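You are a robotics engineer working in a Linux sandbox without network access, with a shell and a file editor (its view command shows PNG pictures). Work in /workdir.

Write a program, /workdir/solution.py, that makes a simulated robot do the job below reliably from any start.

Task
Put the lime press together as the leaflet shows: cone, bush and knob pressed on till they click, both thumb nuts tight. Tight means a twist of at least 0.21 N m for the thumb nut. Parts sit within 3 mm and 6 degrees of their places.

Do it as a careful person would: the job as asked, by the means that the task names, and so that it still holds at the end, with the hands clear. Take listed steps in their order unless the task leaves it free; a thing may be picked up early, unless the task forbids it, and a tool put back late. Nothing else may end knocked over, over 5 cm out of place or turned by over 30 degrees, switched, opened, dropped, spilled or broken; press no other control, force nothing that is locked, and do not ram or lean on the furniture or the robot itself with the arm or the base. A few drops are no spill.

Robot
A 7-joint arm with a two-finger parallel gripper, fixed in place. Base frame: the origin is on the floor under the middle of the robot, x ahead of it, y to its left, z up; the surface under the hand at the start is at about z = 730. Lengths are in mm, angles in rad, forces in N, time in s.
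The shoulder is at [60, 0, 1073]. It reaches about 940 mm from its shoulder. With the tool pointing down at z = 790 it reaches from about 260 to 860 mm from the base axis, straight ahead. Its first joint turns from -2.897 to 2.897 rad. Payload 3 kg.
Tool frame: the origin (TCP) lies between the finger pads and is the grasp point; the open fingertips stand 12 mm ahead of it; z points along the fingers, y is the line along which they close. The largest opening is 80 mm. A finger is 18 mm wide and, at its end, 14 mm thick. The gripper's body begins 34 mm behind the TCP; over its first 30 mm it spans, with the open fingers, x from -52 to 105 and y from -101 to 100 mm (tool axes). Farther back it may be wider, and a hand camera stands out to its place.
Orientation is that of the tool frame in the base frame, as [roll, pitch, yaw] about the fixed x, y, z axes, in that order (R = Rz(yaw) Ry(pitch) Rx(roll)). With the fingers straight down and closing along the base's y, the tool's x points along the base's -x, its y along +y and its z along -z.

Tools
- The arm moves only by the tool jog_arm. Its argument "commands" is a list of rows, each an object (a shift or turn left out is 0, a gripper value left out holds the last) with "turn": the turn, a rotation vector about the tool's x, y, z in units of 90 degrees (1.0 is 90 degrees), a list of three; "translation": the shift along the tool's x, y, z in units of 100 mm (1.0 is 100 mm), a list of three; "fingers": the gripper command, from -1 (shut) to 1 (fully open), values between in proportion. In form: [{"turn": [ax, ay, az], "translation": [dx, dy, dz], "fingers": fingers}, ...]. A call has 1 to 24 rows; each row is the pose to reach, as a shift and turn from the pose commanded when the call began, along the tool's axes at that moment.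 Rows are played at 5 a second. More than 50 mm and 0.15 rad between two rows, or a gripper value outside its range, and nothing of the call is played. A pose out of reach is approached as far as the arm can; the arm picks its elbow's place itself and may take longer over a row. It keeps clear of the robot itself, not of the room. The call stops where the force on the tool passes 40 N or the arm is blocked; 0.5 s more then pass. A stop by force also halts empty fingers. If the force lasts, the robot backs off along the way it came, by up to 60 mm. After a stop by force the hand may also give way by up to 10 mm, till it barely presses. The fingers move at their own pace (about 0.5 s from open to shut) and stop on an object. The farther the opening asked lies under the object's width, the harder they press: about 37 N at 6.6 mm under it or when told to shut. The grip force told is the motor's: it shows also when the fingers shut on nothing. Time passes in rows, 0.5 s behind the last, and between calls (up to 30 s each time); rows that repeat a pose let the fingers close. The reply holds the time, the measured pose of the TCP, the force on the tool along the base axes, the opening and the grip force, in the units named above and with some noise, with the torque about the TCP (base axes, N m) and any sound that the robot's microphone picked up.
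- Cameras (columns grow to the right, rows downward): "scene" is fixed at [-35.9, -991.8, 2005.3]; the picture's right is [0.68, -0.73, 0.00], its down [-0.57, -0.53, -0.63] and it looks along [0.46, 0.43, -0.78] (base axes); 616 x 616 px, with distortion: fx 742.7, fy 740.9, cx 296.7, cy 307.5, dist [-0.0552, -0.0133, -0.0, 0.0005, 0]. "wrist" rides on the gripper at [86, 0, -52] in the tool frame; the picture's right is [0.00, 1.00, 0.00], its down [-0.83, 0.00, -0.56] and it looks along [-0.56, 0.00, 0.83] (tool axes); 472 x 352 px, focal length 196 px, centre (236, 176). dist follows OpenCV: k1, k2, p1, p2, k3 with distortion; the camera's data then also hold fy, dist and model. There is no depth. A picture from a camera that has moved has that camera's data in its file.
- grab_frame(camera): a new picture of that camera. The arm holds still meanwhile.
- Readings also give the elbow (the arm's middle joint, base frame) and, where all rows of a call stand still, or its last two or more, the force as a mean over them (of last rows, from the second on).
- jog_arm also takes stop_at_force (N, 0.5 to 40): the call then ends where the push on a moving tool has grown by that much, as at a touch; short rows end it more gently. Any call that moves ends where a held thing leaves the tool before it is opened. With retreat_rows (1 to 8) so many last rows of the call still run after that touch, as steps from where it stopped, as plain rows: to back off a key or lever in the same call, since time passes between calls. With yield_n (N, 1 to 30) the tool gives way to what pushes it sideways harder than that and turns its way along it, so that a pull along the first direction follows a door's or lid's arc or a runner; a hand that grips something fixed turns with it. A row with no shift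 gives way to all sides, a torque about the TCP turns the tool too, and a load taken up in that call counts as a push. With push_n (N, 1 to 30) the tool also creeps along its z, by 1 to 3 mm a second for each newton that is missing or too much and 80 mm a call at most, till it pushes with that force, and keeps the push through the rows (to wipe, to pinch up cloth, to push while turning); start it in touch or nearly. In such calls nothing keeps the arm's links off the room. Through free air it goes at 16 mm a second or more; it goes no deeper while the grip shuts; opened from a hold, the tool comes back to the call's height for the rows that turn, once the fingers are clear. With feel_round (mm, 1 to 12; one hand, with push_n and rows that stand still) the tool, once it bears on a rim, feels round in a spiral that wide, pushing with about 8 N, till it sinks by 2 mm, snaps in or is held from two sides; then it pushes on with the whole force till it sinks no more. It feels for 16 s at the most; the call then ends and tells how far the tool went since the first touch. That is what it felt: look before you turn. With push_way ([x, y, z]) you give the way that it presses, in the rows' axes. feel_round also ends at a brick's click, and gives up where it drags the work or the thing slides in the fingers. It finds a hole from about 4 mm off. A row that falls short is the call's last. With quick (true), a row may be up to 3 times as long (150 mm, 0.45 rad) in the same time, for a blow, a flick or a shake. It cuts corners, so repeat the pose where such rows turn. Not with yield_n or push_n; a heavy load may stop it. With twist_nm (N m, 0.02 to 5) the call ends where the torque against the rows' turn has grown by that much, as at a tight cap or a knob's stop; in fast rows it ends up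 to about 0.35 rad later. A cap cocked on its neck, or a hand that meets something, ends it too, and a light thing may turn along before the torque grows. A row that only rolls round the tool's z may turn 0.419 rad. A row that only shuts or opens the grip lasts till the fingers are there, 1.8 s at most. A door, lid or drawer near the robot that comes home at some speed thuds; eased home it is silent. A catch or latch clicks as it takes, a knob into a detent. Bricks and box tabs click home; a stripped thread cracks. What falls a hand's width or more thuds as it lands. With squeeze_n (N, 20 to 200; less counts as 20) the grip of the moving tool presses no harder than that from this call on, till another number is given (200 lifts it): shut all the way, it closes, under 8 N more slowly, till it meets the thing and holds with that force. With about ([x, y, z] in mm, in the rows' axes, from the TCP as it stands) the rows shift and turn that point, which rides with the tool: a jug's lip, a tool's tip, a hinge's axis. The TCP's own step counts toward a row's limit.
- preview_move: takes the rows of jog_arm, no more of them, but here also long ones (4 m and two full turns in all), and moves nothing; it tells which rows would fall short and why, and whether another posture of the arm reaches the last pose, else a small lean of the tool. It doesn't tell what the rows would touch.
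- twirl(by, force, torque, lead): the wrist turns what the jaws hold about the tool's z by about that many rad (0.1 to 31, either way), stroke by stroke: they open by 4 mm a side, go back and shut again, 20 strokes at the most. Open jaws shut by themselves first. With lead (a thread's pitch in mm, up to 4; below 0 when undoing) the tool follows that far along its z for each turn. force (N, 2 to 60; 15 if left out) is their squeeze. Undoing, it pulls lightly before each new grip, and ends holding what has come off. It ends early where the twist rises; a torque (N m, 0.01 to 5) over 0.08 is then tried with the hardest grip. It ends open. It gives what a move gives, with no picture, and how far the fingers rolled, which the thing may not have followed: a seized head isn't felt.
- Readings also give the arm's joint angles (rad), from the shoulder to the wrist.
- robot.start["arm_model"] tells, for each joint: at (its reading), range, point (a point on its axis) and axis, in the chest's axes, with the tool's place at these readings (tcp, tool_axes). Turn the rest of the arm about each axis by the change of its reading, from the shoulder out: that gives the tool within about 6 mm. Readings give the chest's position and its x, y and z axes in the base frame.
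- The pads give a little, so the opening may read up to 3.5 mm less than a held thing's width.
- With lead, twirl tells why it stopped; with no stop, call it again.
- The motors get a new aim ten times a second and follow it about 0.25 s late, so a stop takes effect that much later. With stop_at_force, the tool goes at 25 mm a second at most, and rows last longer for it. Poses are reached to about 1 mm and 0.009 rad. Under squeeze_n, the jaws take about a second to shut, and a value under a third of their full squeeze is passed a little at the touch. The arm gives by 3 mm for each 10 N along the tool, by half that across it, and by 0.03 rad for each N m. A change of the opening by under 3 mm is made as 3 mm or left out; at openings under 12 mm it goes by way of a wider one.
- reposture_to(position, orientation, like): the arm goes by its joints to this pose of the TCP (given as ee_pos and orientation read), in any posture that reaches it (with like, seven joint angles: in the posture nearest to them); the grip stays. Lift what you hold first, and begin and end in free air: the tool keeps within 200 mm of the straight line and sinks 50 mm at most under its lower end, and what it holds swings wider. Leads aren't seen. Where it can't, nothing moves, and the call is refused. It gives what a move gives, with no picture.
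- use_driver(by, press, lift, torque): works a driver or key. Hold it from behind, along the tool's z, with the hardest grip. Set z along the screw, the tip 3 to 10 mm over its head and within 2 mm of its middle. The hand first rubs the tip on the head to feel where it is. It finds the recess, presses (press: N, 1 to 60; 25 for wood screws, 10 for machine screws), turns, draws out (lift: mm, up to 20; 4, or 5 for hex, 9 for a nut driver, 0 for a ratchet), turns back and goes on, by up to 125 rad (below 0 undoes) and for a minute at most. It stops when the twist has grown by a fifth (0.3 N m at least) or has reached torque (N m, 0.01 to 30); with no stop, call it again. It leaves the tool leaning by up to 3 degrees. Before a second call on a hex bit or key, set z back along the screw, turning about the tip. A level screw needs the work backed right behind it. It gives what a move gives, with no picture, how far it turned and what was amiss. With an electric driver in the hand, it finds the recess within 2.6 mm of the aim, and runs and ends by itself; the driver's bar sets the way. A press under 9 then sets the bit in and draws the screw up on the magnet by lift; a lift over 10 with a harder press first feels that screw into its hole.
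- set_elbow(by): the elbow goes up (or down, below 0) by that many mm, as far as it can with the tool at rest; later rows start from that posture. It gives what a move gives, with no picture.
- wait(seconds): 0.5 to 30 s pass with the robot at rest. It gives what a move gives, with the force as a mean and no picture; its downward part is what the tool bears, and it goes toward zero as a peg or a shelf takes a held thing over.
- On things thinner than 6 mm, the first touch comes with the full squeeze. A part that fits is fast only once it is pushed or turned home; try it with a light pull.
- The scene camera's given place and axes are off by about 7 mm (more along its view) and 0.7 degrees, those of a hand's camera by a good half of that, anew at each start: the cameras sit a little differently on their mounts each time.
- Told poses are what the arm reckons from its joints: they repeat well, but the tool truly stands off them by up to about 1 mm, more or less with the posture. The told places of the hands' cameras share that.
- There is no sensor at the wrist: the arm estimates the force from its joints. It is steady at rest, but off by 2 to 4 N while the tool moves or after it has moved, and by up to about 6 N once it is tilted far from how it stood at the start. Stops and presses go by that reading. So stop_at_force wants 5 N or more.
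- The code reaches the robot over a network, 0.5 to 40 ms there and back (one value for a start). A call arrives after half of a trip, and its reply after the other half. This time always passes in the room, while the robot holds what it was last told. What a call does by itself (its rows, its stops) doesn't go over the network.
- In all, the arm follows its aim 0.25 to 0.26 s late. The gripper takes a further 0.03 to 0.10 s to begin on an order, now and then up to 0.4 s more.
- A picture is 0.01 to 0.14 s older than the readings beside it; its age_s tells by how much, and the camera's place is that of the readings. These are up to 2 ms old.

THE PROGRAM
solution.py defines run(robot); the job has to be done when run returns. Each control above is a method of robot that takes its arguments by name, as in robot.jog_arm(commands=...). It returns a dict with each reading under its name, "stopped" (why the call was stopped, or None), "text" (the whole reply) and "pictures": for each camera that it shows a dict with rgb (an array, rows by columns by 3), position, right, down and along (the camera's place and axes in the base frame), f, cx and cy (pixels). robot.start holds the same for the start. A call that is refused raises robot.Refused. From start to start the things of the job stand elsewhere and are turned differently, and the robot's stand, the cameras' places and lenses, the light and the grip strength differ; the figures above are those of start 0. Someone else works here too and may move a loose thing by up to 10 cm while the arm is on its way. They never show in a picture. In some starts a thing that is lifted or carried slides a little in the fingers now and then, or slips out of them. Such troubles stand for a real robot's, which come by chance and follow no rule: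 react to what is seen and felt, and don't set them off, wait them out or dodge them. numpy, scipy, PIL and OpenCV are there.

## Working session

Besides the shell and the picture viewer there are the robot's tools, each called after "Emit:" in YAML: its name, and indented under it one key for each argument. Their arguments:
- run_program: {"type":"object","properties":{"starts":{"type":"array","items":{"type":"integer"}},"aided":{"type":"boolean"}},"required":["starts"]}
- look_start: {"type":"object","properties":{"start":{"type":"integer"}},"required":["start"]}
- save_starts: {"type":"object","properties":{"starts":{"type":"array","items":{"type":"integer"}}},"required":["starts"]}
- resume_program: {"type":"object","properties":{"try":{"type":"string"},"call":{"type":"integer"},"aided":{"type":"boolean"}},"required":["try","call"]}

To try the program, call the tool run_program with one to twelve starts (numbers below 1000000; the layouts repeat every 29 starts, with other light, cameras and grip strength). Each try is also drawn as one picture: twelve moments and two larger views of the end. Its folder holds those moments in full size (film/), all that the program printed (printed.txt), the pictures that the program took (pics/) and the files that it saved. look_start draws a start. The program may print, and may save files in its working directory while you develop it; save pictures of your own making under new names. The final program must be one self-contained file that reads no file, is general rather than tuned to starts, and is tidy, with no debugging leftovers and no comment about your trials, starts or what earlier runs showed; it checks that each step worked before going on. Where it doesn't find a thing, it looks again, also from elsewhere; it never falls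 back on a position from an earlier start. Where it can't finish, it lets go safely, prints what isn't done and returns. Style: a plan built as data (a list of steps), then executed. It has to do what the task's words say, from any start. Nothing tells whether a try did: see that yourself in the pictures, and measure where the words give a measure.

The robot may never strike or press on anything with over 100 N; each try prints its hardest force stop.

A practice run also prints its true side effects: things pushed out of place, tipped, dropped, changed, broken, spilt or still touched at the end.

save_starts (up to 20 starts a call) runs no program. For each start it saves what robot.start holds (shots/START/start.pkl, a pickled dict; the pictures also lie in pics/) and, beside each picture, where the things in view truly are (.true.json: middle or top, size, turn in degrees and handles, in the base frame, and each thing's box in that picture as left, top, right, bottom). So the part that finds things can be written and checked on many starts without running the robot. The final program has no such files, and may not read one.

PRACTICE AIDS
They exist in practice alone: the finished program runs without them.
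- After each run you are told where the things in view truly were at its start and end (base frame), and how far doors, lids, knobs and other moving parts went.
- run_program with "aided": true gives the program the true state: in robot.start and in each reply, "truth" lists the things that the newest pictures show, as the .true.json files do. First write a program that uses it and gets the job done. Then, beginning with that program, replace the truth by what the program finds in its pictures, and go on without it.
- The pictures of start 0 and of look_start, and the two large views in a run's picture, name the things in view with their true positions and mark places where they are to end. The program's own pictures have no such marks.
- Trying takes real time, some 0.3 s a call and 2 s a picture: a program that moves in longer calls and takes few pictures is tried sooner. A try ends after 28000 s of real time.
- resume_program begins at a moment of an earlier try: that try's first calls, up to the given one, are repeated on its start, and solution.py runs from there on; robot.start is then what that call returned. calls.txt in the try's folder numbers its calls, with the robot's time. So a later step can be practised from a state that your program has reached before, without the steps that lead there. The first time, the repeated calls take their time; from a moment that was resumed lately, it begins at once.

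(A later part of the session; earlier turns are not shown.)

Emit:
resume_program:
  try: "066_start0"
  call: 225
  aided: true

```text
start 0: the program ran to its end; ended at 438 s after 52 calls; force stops 0; side effects: none; picture: runs/068_start0/film.png
truly, at the start (base frame, mm): steel juice cup middle [790.0, 101.0, 772.0], turned -76.0 degrees; pip sieve middle [501.0, -40.0, 754.0], turned -179.0 degrees; plunger middle [785.0, -29.0, 804.0], turned 93.0 degrees; cross bar middle [723.0, -309.0, 748.0], turned 86.0 degrees; ribbed cone middle [569.0, 231.0, 760.0], turned 178.0 degrees; guide bush middle [428.0, -171.0, 740.0], turned -152.0 degrees; thumb nut middle [549.0, -474.0, 750.0], turned -176.0 degrees; thumb nut middle [682.0, -506.0, 750.0], turned -124.0 degrees; push knob middle [518.0, -400.0, 757.0], turned -106.0 degrees
truly, at the end (base frame, mm): steel juice cup middle [683.0, -100.0, 786.0], turned 120.0 degrees; pip sieve middle [683.0, -100.0, 820.0], turned -179.0 degrees; plunger middle [683.0, -100.0, 884.0], turned 92.0 degrees; cross bar middle [723.0, -309.0, 748.0], turned 86.0 degrees; guide bush middle [428.0, -171.0, 740.0], turned -152.0 degrees; thumb nut middle [549.0, -474.0, 750.0], turned -176.0 degrees; thumb nut middle [682.0, -506.0, 750.0], turned -124.0 degrees; push knob middle [518.0, -400.0, 757.0], turned -106.0 degrees; press stand middle [682.0, -100.0, 829.0], turned -90.0 degrees; white board middle [662.0, -100.0, 742.0], turned -90.0 degrees
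RESULT ok 53
```

Emit:
resume_program:
  try: "066_start9"
  call: 344
  aided: true

```text
start 9: the program ran to its end; ended at 601 s after 35 calls; force stops 0; side effects: none; picture: runs/069_start9/film.png
truly, at the start (base frame, mm): steel juice cup middle [803.0, -150.0, 772.0], turned 176.0 degrees; pip sieve middle [611.0, 145.0, 754.0], turned 145.0 degrees; plunger middle [805.0, 171.0, 804.0], turned 36.0 degrees; cross bar middle [708.0, -267.0, 748.0], turned -179.0 degrees; ribbed cone middle [499.0, -38.0, 760.0], turned -134.0 degrees; guide bush middle [432.0, -251.0, 740.0], turned -137.0 degrees; thumb nut middle [541.0, -291.0, 750.0], turned -95.0 degrees; thumb nut middle [749.0, -526.0, 750.0], turned -131.0 degrees; push knob middle [590.0, -373.0, 757.0], turned -20.0 degrees
truly, at the end (base frame, mm): steel juice cup middle [681.0, -151.0, 786.0], turned 112.0 degrees; pip sieve middle [681.0, -151.0, 820.0], turned 132.0 degrees; plunger middle [681.0, -150.0, 884.0], turned -29.0 degrees; cross bar middle [708.0, -267.0, 748.0], turned -179.0 degrees; guide bush middle [432.0, -251.0, 740.0], turned -137.0 degrees; thumb nut middle [541.0, -291.0, 750.0], turned -95.0 degrees; thumb nut middle [749.0, -526.0, 750.0], turned -131.0 degrees; push knob middle [590.0, -373.0, 757.0], turned -20.0 degrees; press stand middle [682.0, -150.0, 829.0], turned -90.0 degrees; white board middle [662.0, -150.0, 742.0], turned -90.0 degrees
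RESULT ok 36
```

Emit:
resume_program:
  try: "066_start2"
  call: 525
  aided: true

```text
start 2: the program ran to its end; ended at 2013 s after 700 calls; force stops 0; side effects: none; picture: runs/070_start2/film.png
truly, at the start (base frame, mm): steel juice cup middle [844.0, 380.0, 772.0], turned -162.0 degrees; pip sieve middle [691.0, 423.0, 754.0], turned -32.0 degrees; plunger middle [826.0, 92.0, 804.0], turned -6.0 degrees; cross bar middle [799.0, -281.0, 748.0], turned 72.0 degrees; ribbed cone middle [650.0, 239.0, 760.0], turned -141.0 degrees; guide bush middle [594.0, -206.0, 752.0], turned -111.0 degrees; thumb nut middle [689.0, -133.0, 750.0], turned -101.0 degrees; thumb nut middle [860.0, -72.0, 750.0], turned 80.0 degrees; push knob middle [644.0, -339.0, 757.0], turned 158.0 degrees; press stand middle [732.0, 50.0, 829.0], turned -90.0 degrees; white board middle [712.0, 50.0, 742.0], turned -90.0 degrees
truly, at the end (base frame, mm): steel juice cup middle [730.0, 58.0, 786.0], turned 109.0 degrees; pip sieve middle [730.0, 58.0, 820.0], turned 83.0 degrees; plunger middle [729.0, 59.0, 884.0], turned -39.0 degrees; cross bar middle [691.0, -108.0, 758.0], turned 103.0 degrees; guide bush middle [594.0, -206.0, 752.0], turned -111.0 degrees; thumb nut middle [581.0, 259.0, 750.0], turned -71.0 degrees; thumb nut middle [584.0, -72.0, 750.0], turned -75.0 degrees; push knob middle [644.0, -339.0, 757.0], turned 158.0 degrees; press stand middle [729.0, 59.0, 829.0], turned -89.0 degrees; white board middle [712.0, 50.0, 742.0], turned -90.0 degrees
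[125] ## Trouble: the cross bar isn't where it was
[306] ## Trouble: the cross bar can't be gripped upright
[497] ## Trouble: the cross bar can't be gripped upright
[686] ## Trouble: the cross bar can't be gripped upright
RESULT FAIL 701
```

Emit:
resume_program:
  try: "066_start7"
  call: 400
  aided: true

```text
start 7: the program ran to its end; ended at 1343 s after 453 calls; force stops 1, the hardest at 40 N; side effects: press bridge was dropped, not set down; press plunger was dropped, not set down; press cup was dropped, not set down; picture: runs/071_start7/film.png
truly, at the start (base frame, mm): steel juice cup middle [727.0, 340.0, 772.0], turned 57.0 degrees; pip sieve middle [596.0, 271.0, 754.0], turned -7.0 degrees; plunger middle [694.0, 138.0, 804.0], turned -151.0 degrees; cross bar middle [752.0, -290.0, 748.0], turned -90.0 degrees; ribbed cone middle [523.0, 179.0, 760.0], turned -167.0 degrees; guide bush middle [464.0, -89.0, 744.0], turned 87.0 degrees; thumb nut middle [522.0, 40.0, 750.0], turned -174.0 degrees; thumb nut middle [690.0, -297.0, 750.0], turned -117.0 degrees; push knob middle [596.0, -435.0, 757.0], turned 51.0 degrees
truly, at the end (base frame, mm): steel juice cup middle [680.0, -39.0, 786.0], turned 95.0 degrees; pip sieve middle [681.0, -39.0, 820.0], turned -9.0 degrees; plunger middle [682.0, -39.0, 884.0], turned -172.0 degrees; cross bar middle [761.0, -105.0, 761.0], turned -150.0 degrees; guide bush middle [462.0, -89.0, 744.0], turned 86.0 degrees; thumb nut middle [522.0, 42.0, 750.0], turned -174.0 degrees; thumb nut middle [690.0, -296.0, 750.0], turned -117.0 degrees; push knob middle [596.0, -434.0, 757.0], turned 51.0 degrees; press stand middle [679.0, -39.0, 829.0], turned -90.0 degrees; white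 board middle [662.0, -49.0, 742.0], turned -90.0 degrees
[203] ## Trouble: the cross bar can't be found
[271] ## Trouble: the cross bar can't be found
[339] ## Trouble: the cross bar can't be found
[404] ## Trouble: the cross bar can't be found
RESULT FAIL 454
```

```bash
cd /workdir; ls; ls runs | tail -20; wc -l dev/src/*.py
```

```text
build.sh
crop.py
dev
dg.py
mont.py
nt.sh
pics
rec.py
runs
sheet.py
shots
solution.py
start0
tab.py
v
vlog.py
064_start1051
064_start1052
064_start1056
064_start1069
065_start1047
066_start0
066_start1
066_start15
066_start2
066_start20
066_start25
066_start27
066_start5
066_start7
066_start9
067_start25
068_start0
069_start9
070_start2
071_start7
  189 dev/src/a_geom.py
  142 dev/src/b_shapes.py
  154 dev/src/c_arm.py
  166 dev/src/d_move.py
  281 dev/src/e_eye.py
  146 dev/src/f_find.py
  151 dev/src/g_scout.py
  329 dev/src/h_hands.py
  228 dev/src/i_fit.py
   75 dev/src/j_plan.py
 1861 total
```

```bash
cd /workdir; cp dev/final_063.py solution.py; cat dev/src/a_geom.py dev/src/b_shapes.py dev/src/c_arm.py
```

```text
"""Puts the lime press together in the leaflet's order.

The hand camera is calibrated on the stand. Parts are found by fitting their outlines to its
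pictures, moves are checked against a model of the bench, and every step is checked by touch,
sound and sight. Lengths are in mm, angles in rad, forces in N.
"""
from copy import copy
from dataclasses import dataclass
from functools import cached_property, partial
from itertools import product

import cv2
import numpy as np
from numpy.linalg import inv, norm
from scipy import ndimage
from scipy.spatial.transform import Rotation

# ---------------------------------------------------------------- geometry

PI = np.pi
DEG = PI / 180
UP = np.array([0.0, 0.0, 1.0])


def frame(position=(0, 0, 0), turn=(0, 0, 0)):
    """A 4x4 pose from a position and a rotation vector."""
    pose = np.eye(4)
    pose[:3, :3] = cv2.Rodrigues(np.array(turn, float))[0]
    pose[:3, 3] = position
    return pose


def hand_frame(point, yaw, lean=0.0, roll=0.0):
    """The tool at a point, its camera looking towards yaw, its fingers leaning that way and to the side."""
    return frame(point, yaw * UP) @ frame(turn=(0, PI - lean, 0)) @ frame(turn=(roll, 0, 0))


def apply(pose, points):
    return np.asarray(points, float) @ pose[:3, :3].T + pose[:3, 3]


def shifted(pose, shift):
    return frame(shift) @ pose


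def heading(vector):
    return np.arctan2(vector[1], vector[0])


def wrap(angle):
    return (angle + PI) % (2 * PI) - PI


def tilt_of(pose):
    return np.arccos(np.clip(pose[2, 2], -1, 1))


def ramp(value, low, high):
    return np.clip((value - low) / (high - low), 0, 1)


def spaced(start, end, step):
    """Values from start to end, both included, at most step apart."""
    span = np.max(np.abs(np.subtract(end, start)))
    return np.linspace(start, end, int(np.ceil(span / step)) + 1)


def lattice(*axes):
    return np.stack(np.meshgrid(*axes, indexing="ij"), axis=-1).astype(float)


def ring(radius, z, x=0.0, y=0.0, count=48):
    angle = np.arange(count) * 2 * PI / count
    return np.c_[x + radius * np.cos(angle), y + radius * np.sin(angle), np.full(count, float(z))]


def lathe(*profile, x=0.0, y=0.0, count=48):
    """Points on a turned surface, from its (radius, z) profile."""
    rows = [row for a, b in zip(profile, profile[1:]) for row in spaced(a, b, 20)[:-1]]
    return np.vstack([ring(r, z, x, y, count) for r, z in rows + [profile[-1]]])


def block(x, y, z, far=None, step=10):
    """Points on a box; with far = (x, y) its section tapers to those spans at the second z."""
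    near = np.array([x, y], float)
    far = near if far is None else np.array(far, float)
    counts = [len(spaced(*span, step)) for span in (x, y, z)]
    grid = np.array(list(product(*(np.linspace(0, 1, max(n, 2)) for n in counts))))
    grid = grid[((grid == 0) | (grid == 1)).any(1)]
    spans = near + grid[:, 2, None, None] * (far - near)
    flat = spans[..., 0] + grid[:, :2] * (spans[..., 1] - spans[..., 0])
    return np.c_[flat, z[0] + grid[:, 2] * (z[1] - z[0])]


def corners(x, y, z):
    return np.array(list(product(x, y, z)), float)


def rounded_plate(half_x, half_y, radius, z):
    arc = ring(radius, z) + 1e-9
    return np.vstack([arc + (sx * (half_x - radius), sy * (half_y - radius), 0)
                      for sx, sy in product((-1, 1), repeat=2)])


FACETS = np.vstack([ring(np.cos(e), np.sin(e), count=16) for e in np.arange(-60, 61, 30) * DEG]
                   + [UP, -UP])


class Solid:
    """The convex hull of some points, in a paint; one can see as deep into it as it is hollow."""

    def __init__(self, points, paint="steel", hollow=0.0):
        self.points, self.paint, self.hollow = points, paint, hollow
        self.support = (points @ FACETS.T).max(0)
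        self.low, self.high = points.min(0), points.max(0)

    def distance(self, points, reach):
        """Distances to the points, exact only below reach."""
        result = np.maximum(self.low - points, points - self.high).max(1)
        near = result < reach
        result[near] = (points[near] @ FACETS.T - self.support).max(1)
        return result

    def entry(self, eye, rays):
        """Where each ray from the eye enters the solid, in ray lengths; inf for a miss."""
        result = np.full(len(rays), np.inf)
        middle = (self.low + self.high) / 2 - eye
        aimed = norm(np.cross(rays, middle), axis=1) < norm(self.high - self.low) / 2 * norm(rays, axis=1)
        if aimed.any():
            slope = rays[aimed] @ FACETS.T + 1e-12
            crossing = (self.support - FACETS @ eye) / slope
            enter = np.where(slope < 0, crossing, 0).max(1)
            leave = np.where(slope > 0, crossing, np.inf).min(1)
            result[aimed] = np.where(enter < leave, enter + self.hollow, np.inf)
        return result


@dataclass
class Rim:
    """A circular edge on a face that looks along the part's z (facing 1) or against it (-1)."""
    points: np.ndarray
    facing: int = 1
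    paint: str = "hole"


class Shape:
    def __init__(self, *solids, rims=()):
        self.solids, self.rims, self.paint = solids, rims, solids[0].paint
        self.points = np.vstack([solid.points for solid in solids])
        self.middle = (self.points.min(0) + self.points.max(0)) / 2
        self.radius = norm(self.points - self.middle, axis=1).max()
        radii = norm(self.points[:, :2], axis=1)
        self.girth, self.belly = radii.max(), self.points[radii > radii.max() - 0.5].mean(0)


@dataclass(eq=False)
class Body:
    shape: Shape
    pose: np.ndarray

    @property
    def middle(self):
        return apply(self.pose, self.shape.middle)

    @property
    def top(self):
        return apply(self.pose, self.shape.points)[:, 2].max()

    def distance(self, points, reach=100.0):
        local = apply(inv(self.pose), points)
        return np.min([solid.distance(local, reach) for solid in self.shape.solids], axis=0)

    def entry(self, eye, rays):
        eye, rays = apply(inv(self.pose), eye), rays @ self.pose[:3, :3]
        return np.min([solid.entry(eye, rays) for solid in self.shape.solids], axis=0)


def clearance(poses, bodies, points):
    """For each pose, the least distance from points given in its frame to any of the bodies."""
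    placed = points @ poses[:, :3, :3].transpose(0, 2, 1) + poses[:, None, :3, 3]
    least, size = np.full(len(poses), 60.0), norm(points, axis=1).max()
    for body in bodies:
        near = body.distance(poses[:, :3, 3], 0) < size + 30
        if near.any():
            away = body.distance(placed[near].reshape(-1, 3), 30).reshape(near.sum(), -1)
            least[near] = np.minimum(least[near], away.min(1))
    return least


# ---------------------------------------------------------------- the kit, the bench and the hand

BOARD_TOP, BOARD_THICKNESS = 742.0, 12.0
POST_Y, POST_TOP, STUD_TOP = 68.0, 150.0, 175.0
STUD_PROFILE = (4, POST_TOP), (4, STUD_TOP - 1), (3, STUD_TOP)

STAND = Shape(
    Solid(np.vstack([rounded_plate(54.8, 84.8, 20.6, z) for z in (1.6, 13.2)]), "green"),
    *(Solid(lathe((7, 14), (7, POST_TOP), y=y)) for y in (-POST_Y, POST_Y)),
    *(Solid(lathe(*STUD_PROFILE, y=y)) for y in (-POST_Y, POST_Y)))
STUD = Shape(Solid(lathe(*STUD_PROFILE)))
CUP = Shape(Solid(lathe((28.2, 0), (29.2, 1), (29.2, 59.6))), rims=[Rim(ring(25.7, 59.6))])
SIEVE = Shape(Solid(lathe((25.2, 0), (25.2, 7.7)), "orange"), Solid(lathe((29, 7.7), (29, 23.8)), "orange", hollow=14))
CONE = Shape(Solid(lathe((17.9, 0), (17.9, 16.5), (14.9, 25), (9.4, 32), (0.5, 37)), "gold"))
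PLUNGER = Shape(Solid(lathe((24.4, 0), (24.4, 38.2), (22.2, 42.2))), Solid(lathe((5, 42.2), (5, 125))),
                rims=[Rim(ring(21.2, 0), -1)])
BAR = Shape(Solid(block((-85, 85), (-16, 16), (0, 12)), "green"),
            rims=[Rim(ring(r, 6 + 6 * facing, x=x), facing)
                  for r, x in ((4.3, -POST_Y), (8.8, 0), (4.3, POST_Y)) for facing in (1, -1)])
BUSH = Shape(Solid(lathe((8.6, 0), (8.6, 10)), "gold"), Solid(lathe((13.9, 10), (13.9, 21)), "gold"),
             rims=[Rim(ring(5.4, 21)), Rim(ring(5.4, 0), -1)])
NUT = Shape(Solid(lathe((8.5, 0), (8.5, 5.1)), "dark"), Solid(lathe((14.7, 5.1), (14.7, 17)), "dark"),
            rims=[Rim(ring(4.2, 17)), Rim(ring(4.2, 0), -1)])
KNOB = Shape(Solid(lathe((12, 0), (12, 9)), "red"),
             Solid(lathe((12, 9), (18.9, 13.5), (18.9, 25.4), (12.6, 31)), "red"), rims=[Rim(ring(5.2, 0), -1)])

# The bench, from the foot of the stand: x towards the back wall, y to the left.
BOARD_X, BOARD_Y = (-200, 160), (-430, 430)
GROUND = Shape(Solid(corners(BOARD_X, BOARD_Y, (-60, 0))),
               Solid(corners((-430, 200), (-900, 500), (-60, -BOARD_THICKNESS))))
SURROUNDS = Shape(
    Solid(corners((149, 200), BOARD_Y, (-60, 14))),
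    Solid(lathe((6, -60), (6, 18), x=-90, y=-260)),
    Solid(corners((174, 400), (-1200, 700), (-700, 1200))),
    Solid(corners((-1200, 400), (492, 700), (-700, 1200))),
    Solid(np.vstack([corners((-98, 200), (-880, -434), (-12,)), corners((56, 200), (-880, -434), (254,))])))


FINGERTIP = 12.0


def finger_solids(gap):
    """The fingers in the tool's frame, at an opening."""
    def across(side, inner, outer):
        return side * (gap / 2 + inner), side * (gap / 2 + outer)

    return [solid for s in (-1, 1) for solid in (
        Solid(block((-9, 9), across(s, 0, 14), (FINGERTIP, -9), step=7)),
        Solid(block((-9, 9), across(s, 5, 15), (-5, -36), far=((-11, 11), across(s, 1, 28)), step=8)))]


def pads(gap):
    """The black pads of the fingers, as the camera sees them."""
    return Shape(*(Solid(corners((-7.8, 9.2), (s * (gap / 2 - 0.4), s * (gap / 2 + 9.2)), (-5.9, 9.4)), "dark")
                   for s in (-1, 1)))


PALM = Solid(block((-20, 20), (-100, 100), (-34, -100), far=((-32, 32), (-103, 103))))
HAND_POINTS = np.vstack([
    PALM.points,
    block((-52, -25), (-18, 18), (-54, -96)),
    block((74, 112), (-16, 16), (-44, -77)),
    block((72, 96), (-9, 9), (-70, -112), far=((28, 52), (-9, 9))),
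    lathe((45, -100), (45, -160), count=24),
    block((-28, 28), (-105, -45), (-108, -152), step=15)])


@dataclass(frozen=True)
class Seat:
    """Where a part belongs. Heights are those of the part's foot above the stand's."""
    part: str
    onto: str               # what the part has to be lined up with
    entry: float            # the height at which it meets that
    height: float           # the height at which it ends
    proud: float = 0.0      # how far above that it rests till it is made fast
    y: float = 0.0          # its place across the stand
    peeks: tuple = (0,)     # sideways shifts from which the camera sees past it
    catch: "Seat" = None    # the seat of a part that it clicks into from one side only


@dataclass(eq=False)
class Part(Body):
    """A part of the kit. Its pose is None while it isn't known."""
    name: str
    width: float            # between the fingers
    waists: tuple           # heights above its foot at which it has that width, the best first
    hold: float             # the TCP's height above its foot in a straight grip
    ends: tuple = (0, 180)  # the tilts, in degrees, at which it can stand
    lies: float = 90        # and the one at which it lies
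    round: bool = True
    spans: tuple = (0,)     # places along its length at which it can be gripped
    seat: Seat = None
    fast: bool = False
    misses: tuple = ()      # places where it seemed to be but wasn't

    @property
    def rolls(self):
        return self.round and abs(self.pose[2, 2]) < 0.7


class Bench:
    """What is known of the bench: where its fixed things, the stand and the parts are."""

    def __init__(self, parts):
        self.parts = parts
        self.ground, self.surrounds = Body(GROUND, None), Body(SURROUNDS, None)
        self.stand = Body(STAND, None)

    @property
    def site(self):
        return self.ground.pose

    @property
    def top(self):
        """The board's height, as the arm reckons it."""
        return BOARD_TOP if self.site is None else self.site[2, 3]

    def set_site(self, pose):
        self.ground.pose = self.surrounds.pose = self.stand.pose = pose

    @property
    def press(self):
        return [self.stand] + [part for part in self.parts if part.seat]

    def part_in(self, seat):
        return next((part for part in self.parts if part.seat is seat), None)

    def move_press(self, pose):
        change = pose @ inv(self.stand.pose)
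        for body in self.press:
            body.pose = change @ body.pose

    def things(self, but=()):
        return [body for body in (self.stand, *self.parts) if body.pose is not None and body not in but]

    def levels(self, point, doubt=25.0):
        """The heights at which something near the point may be standing."""
        x, y, _ = apply(inv(self.site), point)
        inside = min(x - BOARD_X[0], y - BOARD_Y[0], BOARD_Y[1] - y)
        return [self.top] * bool(inside > -doubt) + [self.top - BOARD_THICKNESS] * bool(inside < doubt)


# ---------------------------------------------------------------- the arm

class Trouble(Exception):
    """Something didn't go as planned; the step may be tried again."""


class Refusal(Trouble):
    """The robot wouldn't make a move."""


class Linkage:
    """The arm's kinematics. Every method works on a whole batch of postures."""

    def __init__(self, start):
        model = start["arm_model"]
        chest = np.eye(4)
        chest[:3, :3], chest[:3, 3] = np.transpose(start["chest axes"]), start["chest position"]
        self.home, self.range = np.array(model["at"]), np.array(model["range"])
        self.points = apply(chest, model["point"])
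        axes = np.array(model["axis"]) @ chest[:3, :3].T
        self.axes = axes / norm(axes, axis=1, keepdims=True)
        turn = Rotation.from_matrix(np.transpose(model["tool_axes"])).as_rotvec()
        self.tool = chest @ frame(model["tcp"], turn)
        self.twists = np.zeros((7, 4, 4))
        for twist, axis, point in zip(self.twists, self.axes, self.points):
            twist[:3, :3], twist[:3, 3] = np.cross(np.eye(3), axis), np.cross(point, axis)
        self.shoulder, elbow, wrist = self.points[[1, 3, 5]]
        side, motor = self.axes[5], apply(self.tool, (0, 0, -207))
        self.balls = (
            [(2, p, 85) for p in np.linspace(self.shoulder, elbow, 5)[2:]]
            + [(4, p, 80) for p in np.linspace(elbow, wrist, 8)[:4]]
            + [(4, p + 75 * side, 52) for p in np.linspace(wrist, wrist - 200 * self.axes[4], 6)]
            + [(4, wrist + d * side, 62) for d in (0, 40, 76)]
            + [(5, p, 54) for p in (motor, (motor + wrist) / 2, apply(self.tool, (0, 0, -245)))])

    def links(self, postures):
        """How each link has moved from its place at the start."""
        angles = (np.atleast_2d(postures) - self.home)[..., None, None]
        steps = np.eye(4) + np.sin(angles) * self.twists + (1 - np.cos(angles)) * (self.twists @ self.twists)
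        for joint in range(1, 7):
            steps[:, joint] = steps[:, joint - 1] @ steps[:, joint]
        return steps

    def pose(self, posture):
        return self.links(posture)[0, 6] @ self.tool

    def reach(self, goals, seeds, rounds=14):
        """The postures nearest the seeds that put the tool at the goals, and which of them do."""
        postures = np.array(seeds, float)
        for _ in range(rounds):
            links = self.links(postures)
            tools = links[:, 6] @ self.tool
            turn = Rotation.from_matrix(goals[:, :3, :3] @ tools[:, :3, :3].transpose(0, 2, 1))
            error = np.c_[(goals - tools)[:, :3, 3] / 300, turn.as_rotvec()]
            axes = np.einsum("njab,jb->nja", links[..., :3, :3], self.axes)
            points = np.einsum("njab,jb->nja", links[..., :3, :3], self.points) + links[..., :3, 3]
            rates = np.concatenate([np.cross(axes, tools[:, None, :3, 3] - points) / 300, axes], axis=2)
            weights = np.linalg.solve(rates.transpose(0, 2, 1) @ rates + 1e-4 * np.eye(6), error[..., None])
            step = (rates @ weights)[..., 0]
            postures += step / np.maximum(1, np.abs(step).max(1, keepdims=True) / 0.4)
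        room = np.minimum(postures - self.range[:, 0], self.range[:, 1] - postures)
        return postures, (norm(error, axis=1) < 1e-3) & (room.min(1) > 0.15) & (postures[:, 3] > 0.62)

    def seeds(self, goals, swivel):
        """Postures with the elbow up, swung sideways by swivel, that suit the goals roughly."""
        wrists = goals[:, :3, 3] - 207 * goals[:, :3, 2] - self.shoulder
        azimuth = heading(wrists.T)
        roll = azimuth - heading(goals[:, :3, 1].T) + PI / 2
        middle = self.range[6].mean()
        return np.transpose(np.broadcast_arrays(
            azimuth - swivel, 0.4, swivel, 1.9, 0, 0.9, middle + wrap(roll - middle)))

    def track(self, posture, shift):
        """The postures at every 10 mm of a straight shift of the tool, and whether each is in reach."""
        tool, parts = self.pose(posture), np.linspace(np.zeros(3), shift, int(norm(shift) / 10 + 0.9) + 1)
        goals = np.array([shifted(tool, part) for part in parts])
        return self.reach(goals, np.tile(posture, (len(goals), 1)), rounds=8)

    def clearance(self, postures, bodies, hand_points):
        """For each posture, the least distance from the arm and hand to any of the bodies."""
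        links = self.links(postures)
        least = clearance(links[:, 6] @ self.tool, bodies, hand_points)
        balls = np.stack([links[:, link, :3] @ np.append(p, 1) for link, p, _ in self.balls], axis=1)
        radii = np.array([radius for _, _, radius in self.balls])
        for body in bodies:
            away = body.distance(balls.reshape(-1, 3), 120).reshape(len(links), -1) - radii
            least = np.minimum(least, away.min(1))
        return least


class Arm:
    """The robot's controls, in terms of poses in the base frame."""

    def __init__(self, robot):
        self.robot, self.state = robot, robot.start
        self.aim, self.clicked = self.pose, False

    @property
    def pose(self):
        turn = Rotation.from_euler("xyz", self.state["orientation"])
        return frame(self.state["ee_pos"], turn.as_rotvec())

    @property
    def posture(self):
        return np.array(self.state["joint angles"], float)

    @property
    def gap(self):
        return self.state["finger_gap"]

    def command(self, control, aim=None, **arguments):
        """Runs a control that is meant to end at aim; tells whether it ran to its end."""
        try:
            self.state = getattr(self.robot, control)(**arguments)
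        except self.robot.Refused as refusal:
            raise Refusal(f"the robot refused {control}: {refusal}") from None
        self.clicked |= any(sound in str(self.state.get("heard")) for sound in ("snap", "click"))
        finished = not self.state["stopped"]
        self.aim = aim if finished and aim is not None else self.pose
        return finished

    def slide(self, goal, step=30.0, **options):
        """Moves the tool along a straight line; tells whether it got there."""
        change = inv(self.aim) @ goal
        shift, turn = change[:3, 3], Rotation.from_matrix(change[:3, :3]).as_rotvec()
        count = int(max(norm(shift) / step, norm(turn) / 0.1)) + 1
        if count > 24:
            halfway = self.aim @ frame(shift / 2, turn / 2)
            return self.slide(halfway, step, **options) and self.slide(goal, step, **options)
        rows = [{"translation": (part * shift / 100).tolist(), "turn": (part * turn / (PI / 2)).tolist()}
                for part in np.arange(1, count + 1) / count]
        return self.command("jog_arm", goal, commands=rows, **options)

    def swing(self, goal, posture):
        """Moves joint by joint to the goal; tells whether it got there."""
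        angles = Rotation.from_matrix(goal[:3, :3]).as_euler("xyz")
        return self.command("reposture_to", goal, position=goal[:3, 3].tolist(),
                            orientation=angles.tolist(), like=posture.tolist())

    def set_gap(self, gap, **options):
        row = {"fingers": float(np.clip(gap / 40 - 1, -1, 1))}
        self.command("jog_arm", self.aim, commands=[row], **options)

    def push_down(self, force, shift=(0, 0, 0)):
        """Pushes with the force, for a moment or along a shift."""
        axes = self.aim[:3, :3]
        steps = np.linspace(0, 1, int(np.clip(norm(shift) / 5, 8, 24)))
        rows = [{"translation": (step / 100 * axes.T @ shift).tolist()} for step in steps]
        self.command("jog_arm", commands=rows, push_n=force, push_way=(-axes[2]).tolist())

    def stopped_by(self, *words):
        return any(word in (self.state["stopped"] or "") for word in words)
```

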